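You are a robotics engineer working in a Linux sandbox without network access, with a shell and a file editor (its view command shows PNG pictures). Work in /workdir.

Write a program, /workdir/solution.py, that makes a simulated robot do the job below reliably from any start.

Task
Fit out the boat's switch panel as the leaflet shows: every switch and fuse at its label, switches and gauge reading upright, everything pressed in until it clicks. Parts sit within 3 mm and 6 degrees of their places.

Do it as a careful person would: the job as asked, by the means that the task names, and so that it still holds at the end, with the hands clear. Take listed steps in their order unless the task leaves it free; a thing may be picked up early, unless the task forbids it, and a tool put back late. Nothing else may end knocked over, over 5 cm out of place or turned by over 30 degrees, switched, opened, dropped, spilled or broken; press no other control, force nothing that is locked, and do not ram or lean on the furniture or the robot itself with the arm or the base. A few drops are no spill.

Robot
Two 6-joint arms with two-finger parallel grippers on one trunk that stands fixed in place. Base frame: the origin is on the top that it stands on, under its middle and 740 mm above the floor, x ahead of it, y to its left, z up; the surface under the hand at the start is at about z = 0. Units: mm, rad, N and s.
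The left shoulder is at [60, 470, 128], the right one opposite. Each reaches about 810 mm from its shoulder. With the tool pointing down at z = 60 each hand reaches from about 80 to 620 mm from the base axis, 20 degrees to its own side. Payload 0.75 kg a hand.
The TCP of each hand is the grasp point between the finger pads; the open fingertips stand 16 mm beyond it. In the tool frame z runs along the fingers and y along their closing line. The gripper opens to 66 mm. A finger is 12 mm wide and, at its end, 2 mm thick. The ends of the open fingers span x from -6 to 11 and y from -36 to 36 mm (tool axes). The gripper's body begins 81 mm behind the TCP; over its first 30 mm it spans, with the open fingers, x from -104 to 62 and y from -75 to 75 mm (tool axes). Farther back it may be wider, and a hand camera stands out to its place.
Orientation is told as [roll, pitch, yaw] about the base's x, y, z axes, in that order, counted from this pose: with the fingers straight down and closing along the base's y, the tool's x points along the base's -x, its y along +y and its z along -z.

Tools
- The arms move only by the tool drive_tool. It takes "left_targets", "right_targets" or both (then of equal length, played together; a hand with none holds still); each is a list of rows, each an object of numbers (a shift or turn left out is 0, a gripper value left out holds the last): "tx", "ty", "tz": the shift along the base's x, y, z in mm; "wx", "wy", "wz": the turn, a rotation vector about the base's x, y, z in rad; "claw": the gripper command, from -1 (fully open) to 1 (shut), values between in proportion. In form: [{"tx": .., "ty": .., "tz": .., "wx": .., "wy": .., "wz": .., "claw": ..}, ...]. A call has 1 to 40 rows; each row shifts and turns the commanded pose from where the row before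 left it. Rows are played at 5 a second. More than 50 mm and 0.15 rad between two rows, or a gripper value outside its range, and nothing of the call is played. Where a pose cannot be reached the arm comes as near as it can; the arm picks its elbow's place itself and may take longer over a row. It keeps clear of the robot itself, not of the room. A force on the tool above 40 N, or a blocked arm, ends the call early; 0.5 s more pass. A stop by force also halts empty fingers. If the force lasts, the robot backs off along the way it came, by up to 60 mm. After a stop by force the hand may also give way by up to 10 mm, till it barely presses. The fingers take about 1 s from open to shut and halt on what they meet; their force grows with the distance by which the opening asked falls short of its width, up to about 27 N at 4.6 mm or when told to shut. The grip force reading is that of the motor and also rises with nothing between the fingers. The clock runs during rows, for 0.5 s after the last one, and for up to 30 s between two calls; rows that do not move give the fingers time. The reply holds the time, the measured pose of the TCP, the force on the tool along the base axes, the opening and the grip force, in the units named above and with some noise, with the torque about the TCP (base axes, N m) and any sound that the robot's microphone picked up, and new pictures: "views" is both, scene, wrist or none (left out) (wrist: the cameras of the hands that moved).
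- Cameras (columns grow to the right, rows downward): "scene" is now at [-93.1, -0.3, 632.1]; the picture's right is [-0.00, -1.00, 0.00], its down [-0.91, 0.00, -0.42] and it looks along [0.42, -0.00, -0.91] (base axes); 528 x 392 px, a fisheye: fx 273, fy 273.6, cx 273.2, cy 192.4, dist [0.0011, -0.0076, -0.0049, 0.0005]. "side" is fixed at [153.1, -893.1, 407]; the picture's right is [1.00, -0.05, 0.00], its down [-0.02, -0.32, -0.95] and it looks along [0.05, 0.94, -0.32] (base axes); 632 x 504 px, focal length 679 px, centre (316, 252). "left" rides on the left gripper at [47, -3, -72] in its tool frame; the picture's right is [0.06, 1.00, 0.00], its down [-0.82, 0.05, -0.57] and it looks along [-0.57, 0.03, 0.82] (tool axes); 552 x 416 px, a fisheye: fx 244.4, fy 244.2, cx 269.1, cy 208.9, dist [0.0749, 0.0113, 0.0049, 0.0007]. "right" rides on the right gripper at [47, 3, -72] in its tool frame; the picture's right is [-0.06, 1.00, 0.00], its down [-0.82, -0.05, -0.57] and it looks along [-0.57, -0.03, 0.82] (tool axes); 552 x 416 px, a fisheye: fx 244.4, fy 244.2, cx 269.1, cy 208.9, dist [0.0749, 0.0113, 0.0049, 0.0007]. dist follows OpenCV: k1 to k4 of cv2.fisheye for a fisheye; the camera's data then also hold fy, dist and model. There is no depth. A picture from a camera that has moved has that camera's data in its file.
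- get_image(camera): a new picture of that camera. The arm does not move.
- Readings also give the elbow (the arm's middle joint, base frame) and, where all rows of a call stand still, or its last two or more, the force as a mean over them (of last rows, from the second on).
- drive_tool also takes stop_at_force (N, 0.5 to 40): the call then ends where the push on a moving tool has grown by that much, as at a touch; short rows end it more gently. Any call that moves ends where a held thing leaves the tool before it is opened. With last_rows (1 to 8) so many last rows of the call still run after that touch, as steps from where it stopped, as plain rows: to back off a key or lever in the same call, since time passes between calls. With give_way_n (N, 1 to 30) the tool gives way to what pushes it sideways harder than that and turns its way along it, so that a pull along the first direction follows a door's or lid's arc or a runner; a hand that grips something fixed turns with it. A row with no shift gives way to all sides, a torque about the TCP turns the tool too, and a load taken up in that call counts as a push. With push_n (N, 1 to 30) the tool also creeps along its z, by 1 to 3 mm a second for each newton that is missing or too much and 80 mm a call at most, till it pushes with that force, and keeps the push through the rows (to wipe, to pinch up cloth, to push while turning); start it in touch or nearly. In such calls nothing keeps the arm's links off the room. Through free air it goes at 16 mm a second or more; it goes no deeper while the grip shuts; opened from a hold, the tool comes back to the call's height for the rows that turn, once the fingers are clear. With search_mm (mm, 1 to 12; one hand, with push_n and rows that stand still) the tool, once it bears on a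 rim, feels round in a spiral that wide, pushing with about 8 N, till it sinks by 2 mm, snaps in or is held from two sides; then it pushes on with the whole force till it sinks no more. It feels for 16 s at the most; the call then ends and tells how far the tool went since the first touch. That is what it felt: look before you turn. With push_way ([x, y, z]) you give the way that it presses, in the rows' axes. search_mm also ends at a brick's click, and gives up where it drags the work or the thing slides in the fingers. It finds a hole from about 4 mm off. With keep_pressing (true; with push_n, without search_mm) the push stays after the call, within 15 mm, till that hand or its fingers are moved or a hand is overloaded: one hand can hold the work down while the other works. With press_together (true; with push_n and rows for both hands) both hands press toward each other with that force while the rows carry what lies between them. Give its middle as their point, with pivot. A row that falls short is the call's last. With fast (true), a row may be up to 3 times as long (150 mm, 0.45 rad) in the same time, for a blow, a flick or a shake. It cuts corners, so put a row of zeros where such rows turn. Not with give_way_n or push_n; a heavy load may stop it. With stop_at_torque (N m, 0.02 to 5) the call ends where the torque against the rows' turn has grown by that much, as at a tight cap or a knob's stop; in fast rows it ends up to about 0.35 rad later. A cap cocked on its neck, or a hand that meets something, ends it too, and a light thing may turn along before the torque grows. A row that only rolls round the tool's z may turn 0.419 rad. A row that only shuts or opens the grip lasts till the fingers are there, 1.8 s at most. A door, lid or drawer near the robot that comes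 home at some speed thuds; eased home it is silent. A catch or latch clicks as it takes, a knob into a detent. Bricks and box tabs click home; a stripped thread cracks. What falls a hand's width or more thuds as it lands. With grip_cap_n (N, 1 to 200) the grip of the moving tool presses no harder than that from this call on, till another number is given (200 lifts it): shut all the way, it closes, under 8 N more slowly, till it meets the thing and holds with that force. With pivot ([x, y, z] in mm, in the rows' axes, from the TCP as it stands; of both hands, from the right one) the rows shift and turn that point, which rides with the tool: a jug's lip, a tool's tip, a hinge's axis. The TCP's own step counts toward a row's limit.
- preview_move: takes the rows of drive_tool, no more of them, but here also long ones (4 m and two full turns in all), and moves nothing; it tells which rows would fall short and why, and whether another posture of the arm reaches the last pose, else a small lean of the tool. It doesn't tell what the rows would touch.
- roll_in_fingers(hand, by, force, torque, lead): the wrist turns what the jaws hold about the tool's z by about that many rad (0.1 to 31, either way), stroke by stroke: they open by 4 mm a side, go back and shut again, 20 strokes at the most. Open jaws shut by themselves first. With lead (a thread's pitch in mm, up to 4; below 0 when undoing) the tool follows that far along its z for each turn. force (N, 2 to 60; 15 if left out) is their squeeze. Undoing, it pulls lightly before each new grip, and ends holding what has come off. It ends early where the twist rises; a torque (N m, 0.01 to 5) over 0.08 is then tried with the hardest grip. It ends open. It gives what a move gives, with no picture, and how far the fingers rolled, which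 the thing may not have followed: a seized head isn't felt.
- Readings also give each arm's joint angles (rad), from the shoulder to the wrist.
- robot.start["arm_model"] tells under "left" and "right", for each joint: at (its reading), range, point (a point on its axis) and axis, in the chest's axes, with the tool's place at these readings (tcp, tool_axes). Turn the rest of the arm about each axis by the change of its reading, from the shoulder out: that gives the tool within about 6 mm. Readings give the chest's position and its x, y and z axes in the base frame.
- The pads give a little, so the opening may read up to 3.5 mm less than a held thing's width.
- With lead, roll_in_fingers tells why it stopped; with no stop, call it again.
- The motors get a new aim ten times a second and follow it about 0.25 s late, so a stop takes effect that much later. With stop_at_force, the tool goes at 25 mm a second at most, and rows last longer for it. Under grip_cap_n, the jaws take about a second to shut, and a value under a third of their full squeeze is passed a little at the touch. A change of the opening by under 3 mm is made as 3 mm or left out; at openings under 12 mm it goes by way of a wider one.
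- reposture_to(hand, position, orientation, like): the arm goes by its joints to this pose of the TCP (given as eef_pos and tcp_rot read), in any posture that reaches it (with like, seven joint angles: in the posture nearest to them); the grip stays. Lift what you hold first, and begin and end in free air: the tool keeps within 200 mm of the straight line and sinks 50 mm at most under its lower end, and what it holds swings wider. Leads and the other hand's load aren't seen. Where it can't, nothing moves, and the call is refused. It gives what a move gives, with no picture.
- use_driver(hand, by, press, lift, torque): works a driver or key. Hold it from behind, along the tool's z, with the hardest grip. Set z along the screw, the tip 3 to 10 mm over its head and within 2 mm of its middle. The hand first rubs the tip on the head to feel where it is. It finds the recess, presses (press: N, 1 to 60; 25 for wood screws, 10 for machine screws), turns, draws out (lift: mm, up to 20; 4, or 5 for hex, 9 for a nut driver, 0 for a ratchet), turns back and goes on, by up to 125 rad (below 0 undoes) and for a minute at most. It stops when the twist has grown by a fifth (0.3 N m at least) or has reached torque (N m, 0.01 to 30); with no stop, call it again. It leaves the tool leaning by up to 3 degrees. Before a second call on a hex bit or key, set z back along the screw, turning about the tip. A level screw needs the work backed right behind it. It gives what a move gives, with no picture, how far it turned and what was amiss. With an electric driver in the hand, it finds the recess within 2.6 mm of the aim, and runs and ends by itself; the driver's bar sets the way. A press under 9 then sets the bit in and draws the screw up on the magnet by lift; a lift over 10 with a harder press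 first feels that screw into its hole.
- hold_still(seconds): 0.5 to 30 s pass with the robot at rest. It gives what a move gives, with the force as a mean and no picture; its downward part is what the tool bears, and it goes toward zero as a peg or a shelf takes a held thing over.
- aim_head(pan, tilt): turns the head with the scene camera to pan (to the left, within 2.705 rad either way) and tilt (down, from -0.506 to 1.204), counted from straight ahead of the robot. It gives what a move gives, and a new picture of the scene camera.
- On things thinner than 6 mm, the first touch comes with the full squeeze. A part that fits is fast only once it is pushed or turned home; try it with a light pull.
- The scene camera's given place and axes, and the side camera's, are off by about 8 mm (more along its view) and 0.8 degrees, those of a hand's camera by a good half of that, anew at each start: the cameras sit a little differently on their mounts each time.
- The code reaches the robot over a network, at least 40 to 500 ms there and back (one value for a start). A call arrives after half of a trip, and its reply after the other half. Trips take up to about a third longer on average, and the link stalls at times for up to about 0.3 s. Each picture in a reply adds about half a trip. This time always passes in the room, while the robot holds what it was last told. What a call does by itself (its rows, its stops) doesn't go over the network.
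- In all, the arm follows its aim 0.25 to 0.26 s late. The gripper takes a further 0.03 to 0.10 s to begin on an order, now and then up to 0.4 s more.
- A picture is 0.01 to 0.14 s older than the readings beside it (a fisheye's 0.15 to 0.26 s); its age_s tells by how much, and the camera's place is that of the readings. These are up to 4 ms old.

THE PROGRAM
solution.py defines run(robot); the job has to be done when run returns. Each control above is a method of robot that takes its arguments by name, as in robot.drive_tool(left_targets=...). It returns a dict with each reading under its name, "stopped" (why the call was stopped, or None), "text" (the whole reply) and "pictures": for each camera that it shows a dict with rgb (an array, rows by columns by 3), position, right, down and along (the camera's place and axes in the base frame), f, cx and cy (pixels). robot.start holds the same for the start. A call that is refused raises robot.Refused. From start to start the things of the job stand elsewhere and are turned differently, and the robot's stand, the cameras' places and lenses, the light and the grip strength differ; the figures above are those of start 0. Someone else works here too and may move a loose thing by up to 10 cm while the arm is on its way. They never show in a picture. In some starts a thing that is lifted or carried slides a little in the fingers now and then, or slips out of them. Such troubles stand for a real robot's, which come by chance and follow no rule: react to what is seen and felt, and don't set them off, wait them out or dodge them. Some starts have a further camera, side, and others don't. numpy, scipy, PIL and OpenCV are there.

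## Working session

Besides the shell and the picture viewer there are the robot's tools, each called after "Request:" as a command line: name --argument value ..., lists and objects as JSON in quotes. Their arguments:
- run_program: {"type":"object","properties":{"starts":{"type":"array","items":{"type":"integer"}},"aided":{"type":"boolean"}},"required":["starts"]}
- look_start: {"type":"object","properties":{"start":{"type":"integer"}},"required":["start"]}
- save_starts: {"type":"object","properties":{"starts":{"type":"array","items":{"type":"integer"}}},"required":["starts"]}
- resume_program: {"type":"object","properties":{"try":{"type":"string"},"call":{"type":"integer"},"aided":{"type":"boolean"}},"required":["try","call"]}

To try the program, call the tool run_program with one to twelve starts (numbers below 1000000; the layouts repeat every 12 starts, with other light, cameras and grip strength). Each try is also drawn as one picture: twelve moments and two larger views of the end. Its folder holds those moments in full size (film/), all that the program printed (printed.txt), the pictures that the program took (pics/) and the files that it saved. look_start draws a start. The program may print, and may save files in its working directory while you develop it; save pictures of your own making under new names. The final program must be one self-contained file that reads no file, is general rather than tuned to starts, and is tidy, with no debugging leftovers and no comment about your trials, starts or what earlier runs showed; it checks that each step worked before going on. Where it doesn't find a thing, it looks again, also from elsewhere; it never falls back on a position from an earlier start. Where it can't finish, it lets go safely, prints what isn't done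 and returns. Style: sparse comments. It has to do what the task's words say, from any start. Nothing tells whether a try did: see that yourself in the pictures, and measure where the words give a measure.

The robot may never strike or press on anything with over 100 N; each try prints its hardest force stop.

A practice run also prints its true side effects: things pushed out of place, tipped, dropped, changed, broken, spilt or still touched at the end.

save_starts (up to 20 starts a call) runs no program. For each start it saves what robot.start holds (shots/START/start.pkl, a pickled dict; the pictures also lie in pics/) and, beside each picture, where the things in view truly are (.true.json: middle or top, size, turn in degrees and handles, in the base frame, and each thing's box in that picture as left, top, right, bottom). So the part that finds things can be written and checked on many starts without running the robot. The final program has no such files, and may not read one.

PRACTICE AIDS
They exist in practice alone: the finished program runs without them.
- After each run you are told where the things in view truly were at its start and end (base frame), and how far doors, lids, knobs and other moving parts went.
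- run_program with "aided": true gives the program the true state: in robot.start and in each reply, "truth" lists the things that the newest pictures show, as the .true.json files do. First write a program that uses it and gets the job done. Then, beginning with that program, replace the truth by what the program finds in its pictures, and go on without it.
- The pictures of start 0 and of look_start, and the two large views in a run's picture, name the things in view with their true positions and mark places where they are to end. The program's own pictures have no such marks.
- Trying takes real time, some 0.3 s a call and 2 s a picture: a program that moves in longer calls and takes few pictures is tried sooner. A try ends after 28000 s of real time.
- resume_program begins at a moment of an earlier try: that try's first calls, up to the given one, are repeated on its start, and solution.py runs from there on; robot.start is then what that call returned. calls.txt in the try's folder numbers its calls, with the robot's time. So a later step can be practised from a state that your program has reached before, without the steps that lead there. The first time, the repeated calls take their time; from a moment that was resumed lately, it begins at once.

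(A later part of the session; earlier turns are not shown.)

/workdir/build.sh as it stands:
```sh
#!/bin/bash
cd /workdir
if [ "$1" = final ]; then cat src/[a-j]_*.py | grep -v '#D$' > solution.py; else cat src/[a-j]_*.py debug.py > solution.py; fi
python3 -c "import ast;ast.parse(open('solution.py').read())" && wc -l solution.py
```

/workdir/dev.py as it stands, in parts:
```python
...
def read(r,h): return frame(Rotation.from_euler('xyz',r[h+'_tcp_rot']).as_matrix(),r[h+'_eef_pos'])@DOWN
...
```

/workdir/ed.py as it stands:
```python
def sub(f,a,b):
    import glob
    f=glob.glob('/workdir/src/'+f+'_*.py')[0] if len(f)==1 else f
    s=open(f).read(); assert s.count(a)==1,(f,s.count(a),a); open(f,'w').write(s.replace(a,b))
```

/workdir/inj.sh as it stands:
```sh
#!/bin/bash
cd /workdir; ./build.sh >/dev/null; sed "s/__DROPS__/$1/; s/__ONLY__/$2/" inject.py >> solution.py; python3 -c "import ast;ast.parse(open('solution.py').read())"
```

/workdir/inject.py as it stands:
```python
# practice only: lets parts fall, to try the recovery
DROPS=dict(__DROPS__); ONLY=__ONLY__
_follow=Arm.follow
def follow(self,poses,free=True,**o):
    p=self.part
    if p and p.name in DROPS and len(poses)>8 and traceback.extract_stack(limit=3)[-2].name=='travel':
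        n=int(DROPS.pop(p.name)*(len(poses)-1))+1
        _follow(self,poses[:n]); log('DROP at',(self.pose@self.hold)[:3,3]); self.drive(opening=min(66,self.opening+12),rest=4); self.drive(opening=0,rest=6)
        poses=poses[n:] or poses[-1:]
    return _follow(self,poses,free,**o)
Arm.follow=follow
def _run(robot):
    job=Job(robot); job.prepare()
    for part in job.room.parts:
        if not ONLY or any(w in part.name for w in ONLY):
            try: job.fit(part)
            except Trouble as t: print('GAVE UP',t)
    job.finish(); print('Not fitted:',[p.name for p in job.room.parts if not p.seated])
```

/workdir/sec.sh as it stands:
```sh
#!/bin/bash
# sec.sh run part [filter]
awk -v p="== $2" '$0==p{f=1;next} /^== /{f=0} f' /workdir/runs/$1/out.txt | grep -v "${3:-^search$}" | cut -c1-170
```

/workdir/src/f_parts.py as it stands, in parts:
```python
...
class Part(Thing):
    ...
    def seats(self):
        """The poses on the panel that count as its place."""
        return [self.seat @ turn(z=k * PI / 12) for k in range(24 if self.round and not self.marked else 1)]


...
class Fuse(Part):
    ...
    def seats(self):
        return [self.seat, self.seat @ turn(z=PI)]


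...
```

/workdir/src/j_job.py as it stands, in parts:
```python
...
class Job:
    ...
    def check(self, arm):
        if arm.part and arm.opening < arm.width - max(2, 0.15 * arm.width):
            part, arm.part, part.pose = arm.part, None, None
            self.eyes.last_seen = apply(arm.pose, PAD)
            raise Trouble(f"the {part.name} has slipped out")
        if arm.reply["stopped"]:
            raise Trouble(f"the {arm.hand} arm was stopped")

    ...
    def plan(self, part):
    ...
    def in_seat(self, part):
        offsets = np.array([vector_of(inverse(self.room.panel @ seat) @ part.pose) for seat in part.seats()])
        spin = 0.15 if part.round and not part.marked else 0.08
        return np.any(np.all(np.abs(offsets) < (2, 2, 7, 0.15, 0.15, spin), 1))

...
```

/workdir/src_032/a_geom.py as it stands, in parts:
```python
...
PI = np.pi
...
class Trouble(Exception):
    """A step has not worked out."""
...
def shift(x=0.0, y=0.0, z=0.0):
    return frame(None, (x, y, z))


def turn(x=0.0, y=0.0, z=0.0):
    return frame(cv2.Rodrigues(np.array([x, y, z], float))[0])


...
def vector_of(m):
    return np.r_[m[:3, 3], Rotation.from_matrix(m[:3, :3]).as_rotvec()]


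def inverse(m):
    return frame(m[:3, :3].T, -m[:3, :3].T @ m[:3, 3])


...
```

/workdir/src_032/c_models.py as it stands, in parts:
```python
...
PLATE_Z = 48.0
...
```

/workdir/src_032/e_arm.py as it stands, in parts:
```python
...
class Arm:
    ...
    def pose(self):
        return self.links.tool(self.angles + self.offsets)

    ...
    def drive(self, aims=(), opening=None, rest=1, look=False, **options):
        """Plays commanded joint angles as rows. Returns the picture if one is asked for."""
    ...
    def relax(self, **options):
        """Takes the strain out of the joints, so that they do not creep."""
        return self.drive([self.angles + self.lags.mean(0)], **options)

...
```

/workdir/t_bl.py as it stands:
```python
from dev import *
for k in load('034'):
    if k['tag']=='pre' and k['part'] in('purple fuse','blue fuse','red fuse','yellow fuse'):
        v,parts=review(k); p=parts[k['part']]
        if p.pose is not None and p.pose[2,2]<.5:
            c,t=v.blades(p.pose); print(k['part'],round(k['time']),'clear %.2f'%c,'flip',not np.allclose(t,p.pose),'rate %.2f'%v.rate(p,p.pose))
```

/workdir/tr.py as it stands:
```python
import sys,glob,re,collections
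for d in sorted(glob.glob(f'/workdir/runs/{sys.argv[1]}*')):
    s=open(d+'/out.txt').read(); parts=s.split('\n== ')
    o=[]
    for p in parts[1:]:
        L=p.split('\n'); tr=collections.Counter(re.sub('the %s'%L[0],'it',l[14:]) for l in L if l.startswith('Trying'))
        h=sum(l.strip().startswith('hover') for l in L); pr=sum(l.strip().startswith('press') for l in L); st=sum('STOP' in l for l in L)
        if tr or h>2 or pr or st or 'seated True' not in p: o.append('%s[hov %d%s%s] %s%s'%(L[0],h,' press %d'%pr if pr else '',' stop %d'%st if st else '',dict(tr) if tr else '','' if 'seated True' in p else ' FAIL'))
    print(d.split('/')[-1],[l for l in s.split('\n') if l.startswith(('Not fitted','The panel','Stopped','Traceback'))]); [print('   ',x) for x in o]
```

```bash
cd /workdir && python3 - <<'EOF'
from ed import sub
sub('h','''np.ptp(stripes) / (sum(stripes) + 0.1)''','''np.ptp(stripes) / (sum(stripes) + 0.5)''')
sub('h','''each @ shift(z=3) @ turn(x=PI / 2), (9.4, 1.2), 1.175)''','''each @ shift(z=2.2) @ turn(x=PI / 2), (9.4, 1.2), 1.175)''')
EOF
OMP_NUM_THREADS=1 python3 t_bl.py | awk '{c[$1]++; if(c[$1]<5) print}'; ./inj.sh "{'orange fuse':0.2,'purple fuse':0.3,'red fuse':0.5,'yellow fuse':0.15,'blue fuse':0.65}" "['fuse']"
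```

```text
purple fuse 349 clear 0.84 flip True rate 0.92
purple fuse 363 clear 0.76 flip True rate 0.90
purple fuse 378 clear 0.83 flip True rate 0.90
purple fuse 392 clear 0.78 flip True rate 0.90
red fuse 644 clear 0.09 flip False rate 0.01
red fuse 661 clear 0.21 flip True rate -0.02
red fuse 678 clear 0.22 flip True rate 0.00
red fuse 695 clear 0.11 flip False rate -0.00
yellow fuse 864 clear 0.28 flip True rate 0.02
yellow fuse 886 clear 0.24 flip True rate 0.04
yellow fuse 902 clear 0.26 flip True rate 0.03
yellow fuse 918 clear 0.32 flip True rate 0.03
blue fuse 1154 clear 0.65 flip False rate 0.86
blue fuse 1164 clear 0.16 flip True rate 0.83
blue fuse 1181 clear 0.88 flip False rate 0.96
```

Request:
run_program --starts '[0,5]' --aided true

```text
start 0: the program ran to its end; ended at 4816 s after 2090 calls; force stops 0; side effects: none; picture: runs/035_start0/film.png
truly, at the start (base frame, mm): red rocker switch middle [89.0, 114.0, 18.0], turned -53.0 degrees; white rocker switch middle [100.0, 169.0, 18.0], turned -85.0 degrees; blue rocker switch middle [118.0, 238.0, 18.0], turned -56.0 degrees; green rocker switch middle [321.0, 84.0, 18.0], turned -105.0 degrees; yellow rocker switch middle [329.0, 135.0, 18.0], turned -108.0 degrees; orange fuse middle [214.0, -266.0, 17.0], turned -94.0 degrees; purple fuse middle [281.0, -271.0, 17.0], turned -94.0 degrees; red fuse middle [146.0, -262.0, 17.0], turned -94.0 degrees; yellow fuse middle [248.0, -269.0, 17.0], turned -94.0 degrees; blue fuse middle [180.0, -264.0, 17.0], turned -94.0 degrees; volt gauge middle [164.0, -344.0, 17.0], turned -104.0 degrees; power outlet middle [223.0, -339.0, 20.0], turned -101.0 degrees; rubber dust cap middle [336.0, -349.0, 12.0], turned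 -66.0 degrees; switch panel leaflet middle [488.0, -34.0, 133.0], turned -96.0 degrees; fuse stand middle [214.0, -266.0, 7.0], turned -4.0 degrees
truly, at the end (base frame, mm): red rocker switch middle [89.0, 114.0, 18.0], turned -53.0 degrees; white rocker switch middle [100.0, 169.0, 18.0], turned -85.0 degrees; blue rocker switch middle [118.0, 238.0, 18.0], turned -56.0 degrees; green rocker switch middle [321.0, 84.0, 18.0], turned -105.0 degrees; yellow rocker switch middle [329.0, 135.0, 18.0], turned -108.0 degrees; orange fuse middle [247.0, -228.0, 10.0], turned -100.0 degrees; purple fuse middle [300.0, -88.0, 3.0], turned -75.0 degrees; red fuse middle [197.0, -13.0, 58.0], turned -84.0 degrees; yellow fuse middle [261.0, -212.0, 3.0], turned 169.0 degrees; blue fuse middle [230.0, -64.0, 12.0], turned 89.0 degrees; volt gauge middle [164.0, -344.0, 17.0], turned -104.0 degrees; power outlet middle [223.0, -339.0, 20.0], turned -101.0 degrees; rubber dust cap middle [336.0, -349.0, 12.0], turned -66.0 degrees; fuse stand middle [218.0, -265.0, 7.0], turned -3.0 degrees; motor rotor middle [235.0, -840.0, 50.0], turned -80.0 degrees

start 5: the program ran to its end; ended at 5131 s after 2461 calls; force stops 0; side effects: none; picture: runs/035_start5/film.png
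truly, at the start (base frame, mm): red rocker switch middle [47.0, 262.0, 18.0], turned -85.0 degrees; white rocker switch middle [0.0, 216.0, 18.0], turned -99.0 degrees; blue rocker switch middle [156.0, 317.0, 18.0], turned -88.0 degrees; green rocker switch middle [118.0, 211.0, 18.0], turned -113.0 degrees; yellow rocker switch middle [304.0, 216.0, 18.0], turned -74.0 degrees; orange fuse middle [158.0, -201.0, 17.0], turned -90.0 degrees; purple fuse middle [226.0, -201.0, 17.0], turned -90.0 degrees; red fuse middle [90.0, -201.0, 17.0], turned -90.0 degrees; yellow fuse middle [192.0, -201.0, 17.0], turned -90.0 degrees; blue fuse middle [124.0, -201.0, 17.0], turned -90.0 degrees; volt gauge middle [-6.0, -164.0, 17.0], turned -116.0 degrees; power outlet middle [84.0, -320.0, 20.0], turned -96.0 degrees; rubber dust cap middle [204.0, -306.0, 12.0], turned -117.0 degrees; switch panel leaflet middle [448.0, -77.0, 133.0], turned -80.0 degrees; fuse stand middle [158.0, -201.0, 7.0], turned 0.0 degrees
truly, at the end (base frame, mm): red rocker switch middle [47.0, 262.0, 18.0], turned -85.0 degrees; white rocker switch middle [0.0, 216.0, 18.0], turned -99.0 degrees; blue rocker switch middle [156.0, 317.0, 18.0], turned -88.0 degrees; green rocker switch middle [118.0, 211.0, 18.0], turned -113.0 degrees; yellow rocker switch middle [304.0, 216.0, 18.0], turned -74.0 degrees; orange fuse middle [143.0, -281.0, 10.0], turned -135.0 degrees; purple fuse middle [336.0, -69.0, 3.0], turned 125.0 degrees; red fuse middle [133.0, 38.0, 59.0], turned 90.0 degrees; yellow fuse middle [204.0, -280.0, 10.0], turned -104.0 degrees; blue fuse middle [157.0, -53.0, 19.0], turned 51.0 degrees; volt gauge middle [-6.0, -164.0, 17.0], turned -116.0 degrees; power outlet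 middle [84.0, -320.0, 20.0], turned -96.0 degrees; rubber dust cap middle [204.0, -306.0, 12.0], turned -117.0 degrees; fuse stand middle [163.0, -200.0, 7.0], turned -1.0 degrees; motor rotor middle [185.0, -790.0, 50.0], turned -80.0 degrees; switch panel leaflet middle [448.0, -77.0, 133.0], turned -80.0 degrees
```

```bash
cd /workdir && ls runs | tail -3 && python3 tr.py 035 | cut -c1-300; diff -rq src src_032
```

```text
034_start0
035_start0
035_start5
035_start0 ["Not fitted: ['red switch', 'white switch', 'blue switch', 'green switch', 'yellow switch', 'orange fuse', 'purple fuse', 'red fuse', 'yellow fuse', 'blue fuse', 'gauge', 'outlet', 'dust cap']"]
    orange fuse[hov 0] {'it has slipped out.': 1, 'it is not where it was.': 3, 'it is not to be found.': 6} FAIL
    purple fuse[hov 0] {'it has slipped out.': 1, 'there is no grip for it.': 9} FAIL
    red fuse[hov 1] {'it has slipped out.': 1, 'there is no grip for it.': 2, 'it is not in its seat.': 1, 'it is not where it was.': 3, 'it is not to be found.': 3} FAIL
    yellow fuse[hov 0] {'it has slipped out.': 1, 'there is no grip for it.': 9} FAIL
    blue fuse[hov 0] {'it has slipped out.': 1, 'it is not to be found.': 9} FAIL
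035_start5 ["Not fitted: ['red switch', 'white switch', 'blue switch', 'green switch', 'yellow switch', 'orange fuse', 'purple fuse', 'yellow fuse', 'blue fuse', 'gauge', 'outlet', 'dust cap']"]
    orange fuse[hov 0] {'it has slipped out.': 1, 'it is not to be found.': 9} FAIL
    purple fuse[hov 0] {'it has slipped out.': 1, 'there is no grip for it.': 9} FAIL
    red fuse[hov 5] {'it has slipped out.': 1, 'there is no grip for it.': 1}
    yellow fuse[hov 0] {'it has slipped out.': 1, 'it is not where it was.': 2, 'it is not to be found.': 7} FAIL
    blue fuse[hov 0] {'it has slipped out.': 1, 'it is not to be found.': 9} FAIL
Files src/f_parts.py and src_032/f_parts.py differ
Files src/g_plan.py and src_032/g_plan.py differ
Files src/h_find.py and src_032/h_find.py differ
Files src/i_eyes.py and src_032/i_eyes.py differ
Files src/j_job.py and src_032/j_job.py differ
```

View /workdir/runs/035_start0/film.png

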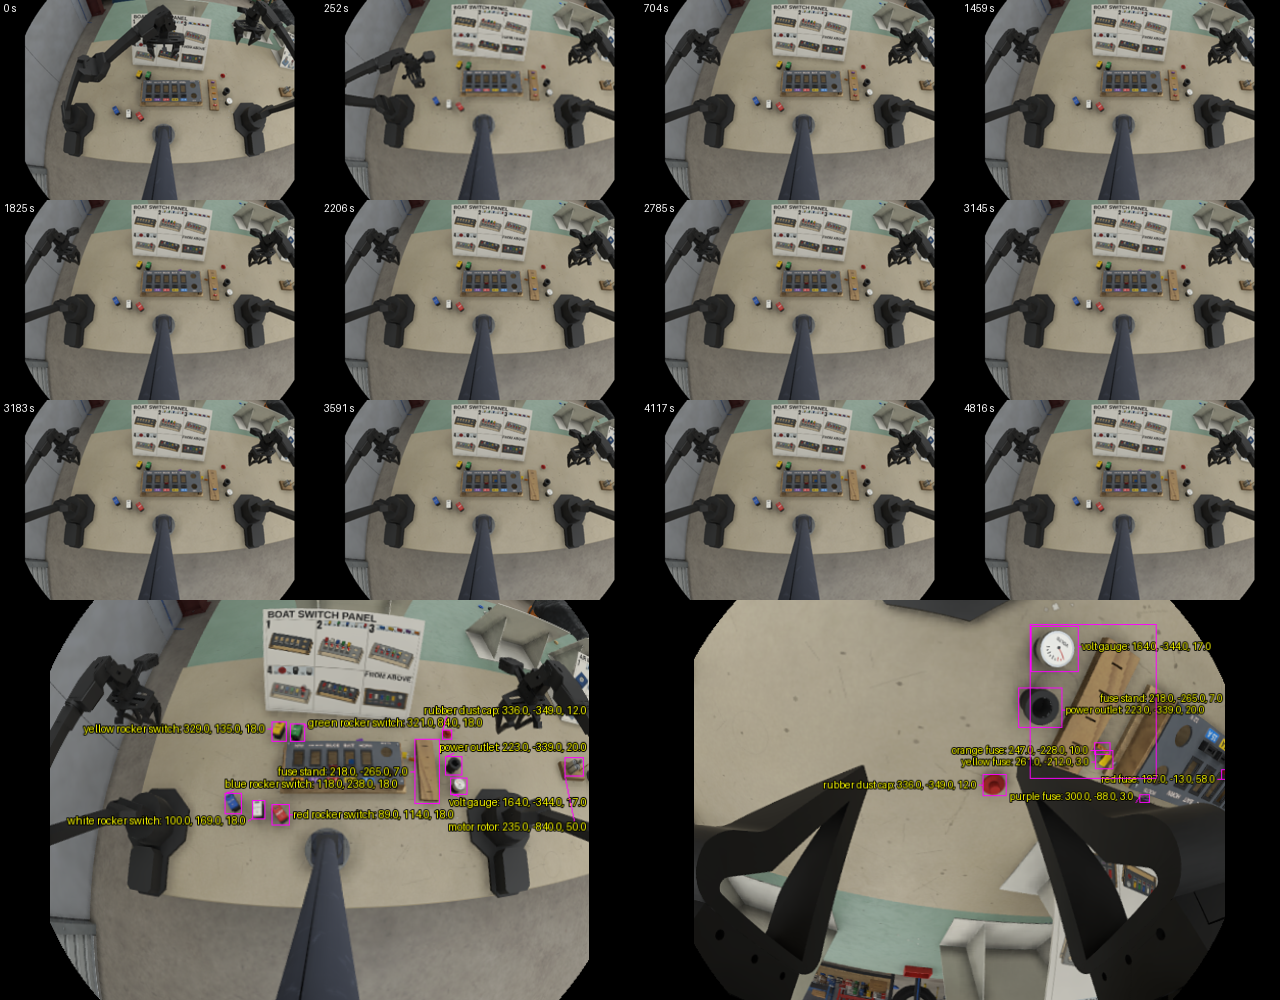

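```bash
cd /workdir && F="^overview\|^stand\|^search\|^panel q\|neighbour"; ./sec.sh 035_start0 "red fuse" "$F" | sed -n 9,62p; echo; ./sec.sh 035_start5 "red fuse" "$F" | sed -n 9,90p
```

```text
plan right -90 0.60 33.20 True True [182. -11.3 49. ] 0
pre 0.91 [ 0.6 1. -0. -4. -0.7 -1.3]
marks 0.93 -111.81
plan right 90 -0.90 33.20 True True [182. -11.3 49. ] 0
pre 0.87 [-1.1 -2.7 0.8 -7. -0.6 0.5]
marks 0.93 0.00
plan right 90 -0.80 33.20 True True [182. -11.3 49. ] 0
pre 0.80 [-0.6 -1.1 -1.7 0. 2.2 -1.7]
marks 0.56 0.00
pre 0.94 [ 1. 0. 1.2 -0. -1.2 0.3]
marks 0.93 0.00
Trying again: there is no grip for the red fuse.
plan right -90 0.90 24.20 True True [182. -11.3 49. ] 0
pre 0.96 [-1.3 -0.2 0.4 -1.2 1. -0.1]
marks 0.91 0.00
plan right -90 0.80 33.20 True True [182. -11.3 49. ] 0
pre 0.94 [ 0.5 2.1 0.8 -2.8 -1. -0.5]
marks 0.88 0.00
grip 17.90 [-0.7 0.3 1.1 -0.4 -0.2 -0.1]
hold firm q 0.89 like 0.96 merit 5.43 [ 0. 0. 0. -0. -0. 0.]
hold SLID 1.0 q 0.57 like 0.02 merit 2.65 [-1.2 0. -0.1 -0. -0.1 0. ]
hold LOOSE q 0.66 like 0.11 merit 3.21 [-0.8 0.1 -3.3 -0.1 7.8 0.3]
 hover [-1.6 1.7 18.5 0.4 0.1 0.6] -3
 dip [-0.3 1.8 7.2 -0.7 -1.1 0.3] 5
 push [ 0. 0. -4.] [-0.2 6.4 4.8 1.8 -0.3 -0. ] 13
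 push [ 0 0 -6] [ 3.1 11.5 0. 3. -0.7 0.1] 15
sits q 0.00 rate -1.42 marks 0.00 [ 0. -0. -0. -0. 0. -0.]
seated False False
Trying again: the red fuse is not in its seat.
pre 0.55 [-0. -0.1 -0.3 -0. 0.2 -0.1]
marks 0.36 7.74
Trying again: there is no grip for the red fuse.
pre 0.21 [-373. -35.8 150.7 0.5 -0.5 -2. ]
Trying again: the red fuse is not where it was.
plan right 90 -1.50 33.20 False True [ 68.2 -135.2 2.6] 90
pre 0.15 [ 18.9 0.5 22.8 0.3 -160.3 1.3]
Trying again: the red fuse is not where it was.
Trying again: the red fuse is not to be found.
plan right -90 1.50 33.20 False True [ 68.2 -135.2 2.6] 90
pre 0.13 [ 9.7 0.6 1.9 -0.2 19.4 -0.7]
Trying again: the red fuse is not where it was.
Trying again: the red fuse is not to be found.
Trying again: the red fuse is not to be found.

TRUE held [-0.9 -1.4 0.9] tilt 1 1 yaw 0
DROP at [113.4 -57. 82.1]
Trying again: the red fuse has slipped out.
pre 0.93 [-1. -0.1 -0.4 -0.7 -1.7 -0.4]
marks 0.86 0.00
TRUE pre [0.8 0.2 0.4] tilt 90 90 yaw -1
Trying again: there is no grip for the red fuse.
plan right -90 0.90 33.20 True True [130.9 37. 49. ] 0
pre 0.91 [ 0. -0.1 0.8 -1. -0.7 -0.2]
marks 0.89 0.00
TRUE pre [1.6 0.5 0.3] tilt 90 89 yaw 0
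plan right -90 0.90 33.20 True True [130.9 37. 49. ] 0
pre 0.85 [-0.9 -0. 0.1 -1.6 0.9 -0. ]
marks 0.89 0.00
TRUE pre [ 2.1 -0.1 -0. ] tilt 90 87 yaw -1
grip 17.70 [ 0.3 -0.3 0.6 0.1 0.1 0.3]
hold firm q 0.77 like 0.91 merit 5.32 [ 1. 0.1 0. -0.1 0. 0. ]
TRUE held [0.8 0.6 1.3] tilt 90 87 yaw 0
hold SLID 1.0 q 0.70 like 0.10 merit 3.06 [-1. 0. -0. -0.1 -0. 0. ]
hold loose q 0.67 like 0.13 merit 3.16 [-1.4 -0.1 0.7 -0. 1.6 0.3]
TRUE held [ 1. -0.6 -1.8] tilt 3 0 yaw 1
 hover [-1.9 0.7 19.8 0.3 2.3 1.8] -2
 dip [-0.4 -0.1 5.7 -0.7 1.1 2. ] 5
 push [ 0. 0. -4.] [-0.1 0.2 2.7 1.3 0.5 1. ] 12
sits q 0.93 rate 0.75 marks 0.00 [ 0.2 -0.2 3.1 1.4 -0.2 0. ]
TRUE sits [ 2.8 0.9 -0.6] tilt 3 1 yaw 2
seated False False
plan left 0 0.00 19.20 True True [130.6 37.3 49. ] 0
pre 0.89 [-0.6 0.1 1.6 2.2 2.7 1.8]
TRUE pre [ 3.2 0.8 -2.1] tilt 3 4 yaw 0
plan left 0 0.00 19.20 True True [130.6 37.3 49. ] 0
pre 0.88 [ 0.3 -0.4 3.1 -1.9 -8.9 0.3]
TRUE pre [ 3.5 -0.2 -5.1] tilt 3 7 yaw 0
plan left 0 0.00 19.20 True True [130.6 37.3 49. ] 0
pre 0.81 [-0.2 -0.9 0.5 -3. -1.2 -1.5]
TRUE pre [ 3.8 -0.6 -5.5] tilt 3 8 yaw 2
grip 3.90 [-0.6 -0.2 -0.6 0.1 -0.2 0.4]
hold firm q 0.49 like 0.46 merit 4.49 [ 1. 0.3 0.1 -0.2 -0.1 0.1]
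hold loose q 0.61 like 0.50 merit 4.62 [ 0.9 0.3 0.7 -0.6 -2.1 1. ]
TRUE held [-0.9 2.8 5.4] tilt 4 8 yaw 0
hold firm q 0.78 like 0.71 merit 5.12 [ 0.1 -0.3 0.1 -0.1 -0. -0.1]
TRUE held [-1.4 2.4 5.2] tilt 8 0 yaw 0
 hover [ 1.2 0.1 12.6 -0.5 -0.4 0. ] -2
 dip [ 0.5 1. 11.1 -0.4 -0.1 -0.1] 12
 push [ 0. 0. -4.] [-0.2 0.8 10.1 -0.1 0.1 -0. ] 9
 push [ 0 0 -6] [-0.2 0.8 10.1 -0.1 0.1 -0. ] 12
 push [ 0 0 -8] [-0.2 0.8 10.1 -0.1 0.1 -0. ] 17
 push [ 0 0 -12] [-2.3 0.2 6.3 -0.3 0.9 0.1] 15
hold firm q 0.77 like 0.59 merit 4.80 [-0.1 -0.5 0.1 0.1 -0.1 -0.1]
TRUE held [-1.2 2.4 4.7] tilt 7 0 yaw 0
 hover [ 1.4 0.1 18.4 -0.8 0. -1.6] -3
 dip [ 0.3 0.1 10.7 -0.9 1.3 -1.6] 12
 push [ 0. 0. -4.] [ 0.1 0.1 9.5 -0.6 0.4 -0. ] 13
 push [ 0 0 -6] [ 0.1 0.2 9.4 -0.4 0.2 0. ] 15
 push [ 0 0 -8] [ 0.1 0.1 9.4 -0.4 0.2 0.1] 16
 push [ 0 0 -12] [-1.5 -0.3 5.7 -0.5 0.8 0.2] 16
hold firm q 0.77 like 0.60 merit 4.78 [-0.5 -0.4 0.1 0. -0.2 -0.1]
TRUE held [-0.8 2.7 4.3] tilt 7 1 yaw 0
 hover [ 3.8 0. 16.6 -0.6 -0.5 -2.3] -2
 dip [ 2. 0.3 11.3 -0.9 0.7 -2.4] 13
 push [ 0. 0. -4.] [ 1.9 0. 11.2 -0.2 0. -0.3] 13
 push [ 0 0 -6] [ 1.9 0.1 11.2 -0.2 -0.1 -0.3] 14
 push [ 0 0 -8] [ 1.8 -0.1 11.2 -0.4 -0.2 -0.3] 13
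 push [ 0 0 -12] [-2.6 -0.9 8.3 -0.6 1. -0. ] 19
hold firm q 0.79 like -0.03 merit 3.04 [-2.3 -0.2 -0.1 0.1 -0.3 -0. ]
hold LOOSE q 0.88 like 0.30 merit 4.38 [-1.7 -0.3 -0.8 -0.2 -8.5 -0.1]
TRUE held [-0.5 2.4 3.3] tilt 7 8 yaw 0
 hover [ 0.2 0.4 10.7 -0.1 -0.1 -0. ] -1
 dip [-0.2 0.3 8.1 -0.1 0.3 -0. ] 6
 push [ 0. 0. -4.] [-0.3 -0.1 7.4 -0.1 0.3 -0. ] 11
 push [ 0 0 -6] [-0.2 -0.1 7.1 -0.2 0.2 0.1] 13
 push [ 0 0 -8] [-0.2 0.3 6.6 -0.4 -0. 0.1] 14
*** snap 2173.90
 push [ 0 0 -12] [-0.8 -0.1 3.3 -0.4 0.3 0.3] 17
sits q 0.64 rate 0.88 marks 0.00 [ 0.1 -0. 0.1 -0.1 0. -2.1]
TRUE sits [2.3 0.9 0.4] tilt 1 0 yaw 2
seated True True
```

```bash
cd /workdir && cat > p3.py <<'EOF'
from ed import sub
sub('f','''    tilts = turn(), turn(x=PI / 2)
''','''    tilts = turn(), turn(x=PI / 2), turn(y=PI / 2), turn(y=PI)
''')
sub('a','''    """A step has not worked out."""
''','''    """A step has not worked out."""


class Impasse(Trouble):
    """A trouble that another try will seldom mend."""
''')
sub('j','''        raise Trouble(f"the {part.name} is not to be found")''','''        raise Impasse(f"the {part.name} is not to be found")''')
sub('j','''            raise Trouble(f"there is no grip for the {part.name}")''','''            raise Impasse(f"there is no grip for the {part.name}")''')
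sub('j','''        self.eyes.last_seen, troubled, pressed = None, False, False
        for attempt in range(10):
            try:
''','''        self.eyes.last_seen, troubled, pressed, patience = None, False, False, 12
        while patience > 0:
            patience -= 1
            try:
''')
sub('j','''                troubled = True
''','''                troubled, patience = True, patience - 2 * isinstance(trouble, Impasse)
''')
sub('j','''    def in_seat(self, part):
        offsets = np.array([vector_of(inverse(self.room.panel @ seat) @ part.pose) for seat in part.seats()])
        spin = 0.15 if part.round and not part.marked else 0.08
        return np.any(np.all(np.abs(offsets) < (2, 2, 7, 0.15, 0.15, spin), 1))

''','')
sub('j','''self.in_seat(part)''','''self.room.in_seat(part, part.pose)''')
sub('f','''    def blocks(self, without=None):''','''    def in_seat(self, part, pose):
        """Whether a part in this pose stands in its seat, if not yet all the way down."""
        offsets = np.array([vector_of(inverse(self.panel @ seat) @ pose) for seat in part.seats()])
        spin = 0.15 if part.round and not part.marked else 0.08
        return np.any(np.all(np.abs(offsets) < (2, 2, 7, 0.15, 0.15, spin), 1))

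    def blocks(self, without=None):''')
sub('h','''        height, rock = (3, 0.15) if middle[2] > PLATE_Z + 2 and not thing.seated else (0.4, 0.005 + 0.04 * (abs(pose[2, 2]) < 0.99))
''','''        height, rock = 0.4, 0.005 + 0.04 * (abs(pose[2, 2]) < 0.99)
        if middle[2] > PLATE_Z + 2:
            height, rock = (0.6, 0.05) if self.room.in_seat(thing, pose) else (3, 0.15)
''')
sub('j','''        self.job.check(self.arm)
        return self.height() < inside
''','''        self.job.check(self.arm)
        return self.height() < inside and np.linalg.norm(self.offset()[:2]) < 4.5
''')
sub('j','''    def height(self):
        return (inverse(self.seat) @ self.arm.pose @ self.arm.hold)[2, 3]
''','''    def offset(self):
        return (inverse(self.seat) @ self.arm.pose @ self.arm.hold)[:3, 3]

    def height(self):
        return self.offset()[2]
''')
sub('j','''        picture = arm.relax(opening=0, rest=7, look=True)
''','''        picture = arm.relax(opening=0, rest=7, look=True)
        if arm.opening > plan.grip.width + 0.5:  # the fingers may be late
            picture = arm.drive(opening=0, rest=5, look=True)
''')
EOF
python3 p3.py; cat runs/03[0-2]*/out.txt | grep "^ dip\|^ push\|^ deep" | python3 -c "
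import sys,re,numpy as np
v=[]
for l in sys.stdin:
    a=[float(x) for x in re.findall(r'\[([^\]]*)\]',l)[-1].split()]; v.append(np.hypot(a[0],a[1]))
print(len(v),np.percentile(v,[50,90,99,100]))"; ./build.sh final; awk 'length>120{print FILENAME":"FNR": "length}' src/*.py | wc -l;  grep -v '#D$' -h src/*.py | awk 'length>120' 
```

```text
1792 [0.60827625 1.31529464 3.47047219 7.44311763]
1861 solution.py
53
        shaded = ~tinted & (np.linalg.norm(tints, axis=2).min(1) > 0.35) | white  # such edges come and go with the light
            return np.where(tinted[:, None, None], 130 * (tint(rgb) + 0.25 * np.log(rgb + 30).mean(2, keepdims=True)), rgb)
            Solid(oblong(x, y, z1 - bevel, corner=corner), oblong(x - 2 * bevel, y - 2 * bevel, z1, corner=corner - bevel), colour)]
    return [disc(28.3, 0, 30, (55, 55, 56)), disc(35.9, 30, 38.7, (55, 55, 56), holes=[disc(21.8, 10, 38.7, (22, 22, 22))])]
        lean = np.arctan2(np.hypot(x, y), z) - np.arctan2(self.fore * np.sin(bend), self.upper + self.fore * np.cos(bend))
            aim, position, orientation = self.reading, self.reply[self.hand + "_eef_pos"], self.reply[self.hand + "_tcp_rot"]
            share, reach = np.clip(np.abs(q - last) / 0.002, 0, 1), np.linalg.norm((pose[:3, 3] - self.links.shoulder)[:2])
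        run_up = short * way * np.array([0.005, 0.006, 0.006, 0.009, 0.009, 0.009]) + short * (way != np.sign(change)) * -change
        self.rests = [shift(*-apply(tilt, self.centre)[:2], -apply(tilt, self.corners)[:, 2].min()) @ tilt for tilt in self.tilts]
                pad = shift(z=tip + way * (5.3 * abs(np.sin(slant)) + 3 * np.cos(slant))) @ turn(y=PI * (way < 0) - slant)
        tops = [(self.panel, (146, 60), PLATE_Z)] + [(self.stand.pose, (90, 25), 14)] * (self.stand in self.loose(without))
        return max([z for pose, half, z in tops if np.all(np.abs(apply(inverse(pose), point)[:2]) - half < margin)], default=0)
        blocks = [(shift(z=-50), (2000, 2000, 50), 0), (np.eye(4), (52, 52, 100), 52), (turn(y=-0.26), (40, 40, 700), 40),
    return np.array([[cost + strain(arm, tool) if cost < np.inf else cost for cost, tool in zip(costs, tools)] for arm in arms])
    alike = [plan.arm is arm and np.trace(plan.grip.pose[:3, :3].T @ grip.pose[:3, :3]) > 2.94 for plan in part.failures]
    taking = np.array([ratings(room, arms, part, part.pose, part.grips, spare) + 0.08 * (14 - spare) for spare in spares])
    usable = [k for k in np.flatnonzero(np.isfinite(taking).any((0, 1))) if not (part.upright and part.grips[k].by_corner)]
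        costs = np.array([ratings(room, arms, part, early @ goal, grips, 8) + onward(room, arms, part, goal) for goal in goals])
        return [unit(apply(inverse(self.camera), points[i, j])) for i, j in sorted(peaks, key=lambda p: -blots[tuple(p)])]
            yaws = np.arange(0, 2 * PI, PI / 10) if abs(rest[2, 2]) < 0.9 else [0] if thing.round else np.arange(0, PI, PI / 16)
        return Fit(self.picture, thing.solids, inverse(self.camera) @ pose, covariance, self.scene(thing), self.up, TABLE,
                fine = [self.refine(thing, pose) for score, pose in sorted(rough, key=lambda each: -each[0])[:3] if score > 0.1]
        faces = [plan_view(self.picture, self.camera, each @ shift(z=2.2) @ turn(x=PI / 2), (9.4, 1.2), 1.175)[0] for each in poses]
        depth, colour, owner = render([([solid], seen) for solid in self.thing.solids], self.rays.reshape(-1, 3), self.view.up, TABLE)
        kinds[(kinds == 0) & (min(self.thing.colour) > 200) & (colour.min(1) < 170)] = 2  # white in the shade tells nothing
        sums = sum(cv2.matchTemplate(sign, (kinds == k).astype(np.float32), cv2.TM_CCORR) for k, sign in enumerate(self.signs))
        fine, coarse = (cv2.GaussianBlur(grey, (0, 0), s) / (cv2.GaussianBlur(self.mask, (0, 0), s) + 1e-6) for s in (1, 4))
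                                          y + np.sin(yaw) * points[:, 0] + np.cos(yaw) * points[:, 1], 0 * x + points[:, 2]], -1))
            scores.append(np.sum(a * b, 1) / np.sqrt(np.sum(a * a + 1e-3, 1) * np.sum(b * b, 1) + 1e-6) * np.sqrt(shown.mean(1)))
    score, place = best([np.add(place, d) for d in itertools.product(range(-15, 16, 5), range(-15, 16, 5), np.arange(-0.1, 0.11, 0.025))])
        riders = [arm.fingers()] + ([(arm.part.solids, inverse(arm.mount) @ arm.hold)] if arm.part and with_load else [])
        start = match_from_above(picture, picture.pose, PANEL, (156, 66), self.room.panel, 36, np.radians(np.arange(-3, 3.1)), 1.5)[1]
        fit = Fit(picture, PANEL, guess, into @ spread(8, 8, 16, 0.012, 0.012, 0.012) @ into.T, self.room.scene(picture.pose)[1:],
            guess = match_from_above(picture, arm.camera, PANEL, (156, 66), guess, 40, np.radians(np.arange(-9, 9.1, 1.5)), 2.0, view.riders)[1]
        fit = Fit(picture, PANEL, inverse(arm.camera) @ guess, covariance, view.scene()[1:], ground=TABLE, reaches=reaches)
        group = [stand] + [part for part in self.room.loose() if isinstance(part, Fuse) and self.room.slotted(part.pose)]
        if thing in group and thing.pose is not None and pose is not None and (thing is stand or self.room.slotted(pose)):
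            clear, turned = view.blades(pose) if isinstance(part, Fuse) and pose[2, 2] < 0.5 else view.upright(part, pose)
            return Fit(picture, part.solids, to_camera @ hold, into @ spread(*sigmas) @ into.T, view.scene(part), view.up,
        seat = min((panel @ seat for seat in part.seats()), key=lambda seat: np.linalg.norm(between(seat, part.pose)[3:]))
        fit = max((Fit(picture, part.solids, guess, covariance, view.scene(part), view.up, TABLE, start=guess @ shift(z=z))
        self.arm.bear(self.tool(self.height(), lean), self.arm.hold[:3, 3], np.array(forces) @ self.seat[:3, :3].T, rest=2)
        pushes = [[(0, 20 * lean * s, -4) for s in (0.25, 0.5, 0.75, 1)], [(0, 0, -6)]] + [[(0, 0, -8)]] * (part.depth < 10)
            arm.follow([self.tool(height + s * (2 - height), part.lean * max(0, 1 - 2 * s)) for s in np.linspace(0.1, 1, 8)], free=False)
                 (-20, 20, 120, 0, 0, 0.1), (0, 90, 115, -1.5, 0, 0.1), (0, 130, 150, -0.8, 0, 0), (-30, 60, 140, -2, 0, -0.1))
                pose = shift(*self.room.panel[:2, 3]) @ flat(x, arm.side * y, arm.side * yaw, z) @ turn(roll, pitch) @ DOWN
                eyes.search(view, [each for each in room.parts if each.pose is None] if fuse and not toppled else [part], toppled)
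            if crowding(self.room, part, tool[None], arm.opening + 8)[0] + strain(arm, tool) < np.inf and arm.reaches(tool):
```

```bash
cd /workdir && python3 - <<'EOF'
import glob,re,numpy as np
for d in sorted(glob.glob('runs/03[0-2]*')):
    L=open(d+'/out.txt').read().split('\n')
    for i,l in enumerate(L):
        if l.startswith('=='): p=l
        if l.startswith((' dip',' push',' deep')):
            a=[float(x) for x in re.findall(r'\[([^\]]*)\]',l)[-1].split()]
            if np.hypot(a[0],a[1])>3.4: print(d[5:],p,l,'| next',L[i+1][:12])
EOF
```

```text
030_start14 == orange fuse  push [ 6. 0. -14.] [ 3.7 0.1 2.2 3.3 -2.2 1.8] 13 | next *** snap 546
031_start101 == orange fuse  push [ 0. 0. -4.] [-3.5 -2.9 11. -0.2 0.7 0.1] 2 | next  push [ 0 0 
031_start101 == orange fuse  push [ 0 0 -6] [-4.4 -2.7 9.3 -0.2 0.8 0.1] 5 | next  push [ 0 0 
031_start101 == orange fuse  push [ 0 0 -8] [-4.3 -2.7 9.1 -0.2 0.8 0.1] 6 | next  push [ 0 0 
031_start101 == orange fuse  push [ 0 0 -12] [-3.3 -0.9 6.6 -0.7 0.8 0.2] 6 | next panel q 0.90
031_start101 == orange fuse  push [ 0. 0. -4.] [-3.6 -0.7 15.3 0.2 0.8 -0.4] -1 | next  push [ 0 0 
031_start101 == orange fuse  push [ 0 0 -6] [-6.3 -1.1 11.4 -0. 1.3 -0.1] 1 | next  push [ 0 0 
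031_start101 == orange fuse  push [ 0 0 -8] [-7.4 -0.8 9.8 0. 1.5 -0.1] 7 | next  push [ 0 0 
031_start101 == orange fuse  push [ 0 0 -12] [-4.9 1.3 9. -0.4 0.9 0.5] 3 | next panel q 0.89
031_start101 == orange fuse  push [ 0. 0. -4.] [-3.2 -2. 8.2 -0.1 0.8 -0.2] 0 | next  push [ 0 0 
031_start101 == orange fuse  push [ 0 0 -6] [-2.9 -1.9 6.7 -0.1 0.7 -0.2] 6 | next  push [ 0 0 
031_start101 == orange fuse  push [ 0 0 -8] [-2.9 -1.9 6.7 -0.1 0.6 -0.2] 7 | next  push [ 0 0 
031_start101 == orange fuse  push [ 0 0 -12] [-2.9 -1.9 6.7 -0.6 0.6 0. ] 9 | next panel q 0.89
031_start101 == orange fuse  push [ 0. 0. -4.] [-3.7 -1.3 8. -0.1 0.5 -0.1] 1 | next  push [ 0 0 
031_start101 == orange fuse  push [ 0 0 -6] [-3.7 -1.3 8. -0.1 0.5 -0.1] 4 | next  push [ 0 0 
031_start101 == orange fuse  push [ 0 0 -8] [-3.7 -1. 7.3 -0.1 0.5 -0.1] 6 | next  push [ 0 0 
031_start101 == orange fuse  push [ 0 0 -12] [-4.1 -0.8 6.8 -0.7 0.8 0.2] 7 | next Trying again
031_start101 == outlet  push [ 0. 2. -4.] [ 3.5 0.8 21.8 -4.6 -0.6 0.8] 1 | next  deep [ 0.5 
031_start101 == dust cap  dip [ 1.1 -4.5 7.5 -1.7 3.1 0.8] 10 | next  push [ 0. 2
031_start101 == dust cap  push [ 0. 2. -4.] [ 1. -3.5 7.2 -5.2 0.5 0.7] 12 | next  push [ 0 0 
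031_start105 == green switch  dip [-0.5 4.4 22.5 -2.6 0.7 0. ] 6 | next  push [ 0. 0
031_start109 == orange fuse  push [ 0 0 -12] [-3.5 0.2 5.7 -1.2 1. 0.6] 14 | next panel q 0.84
```

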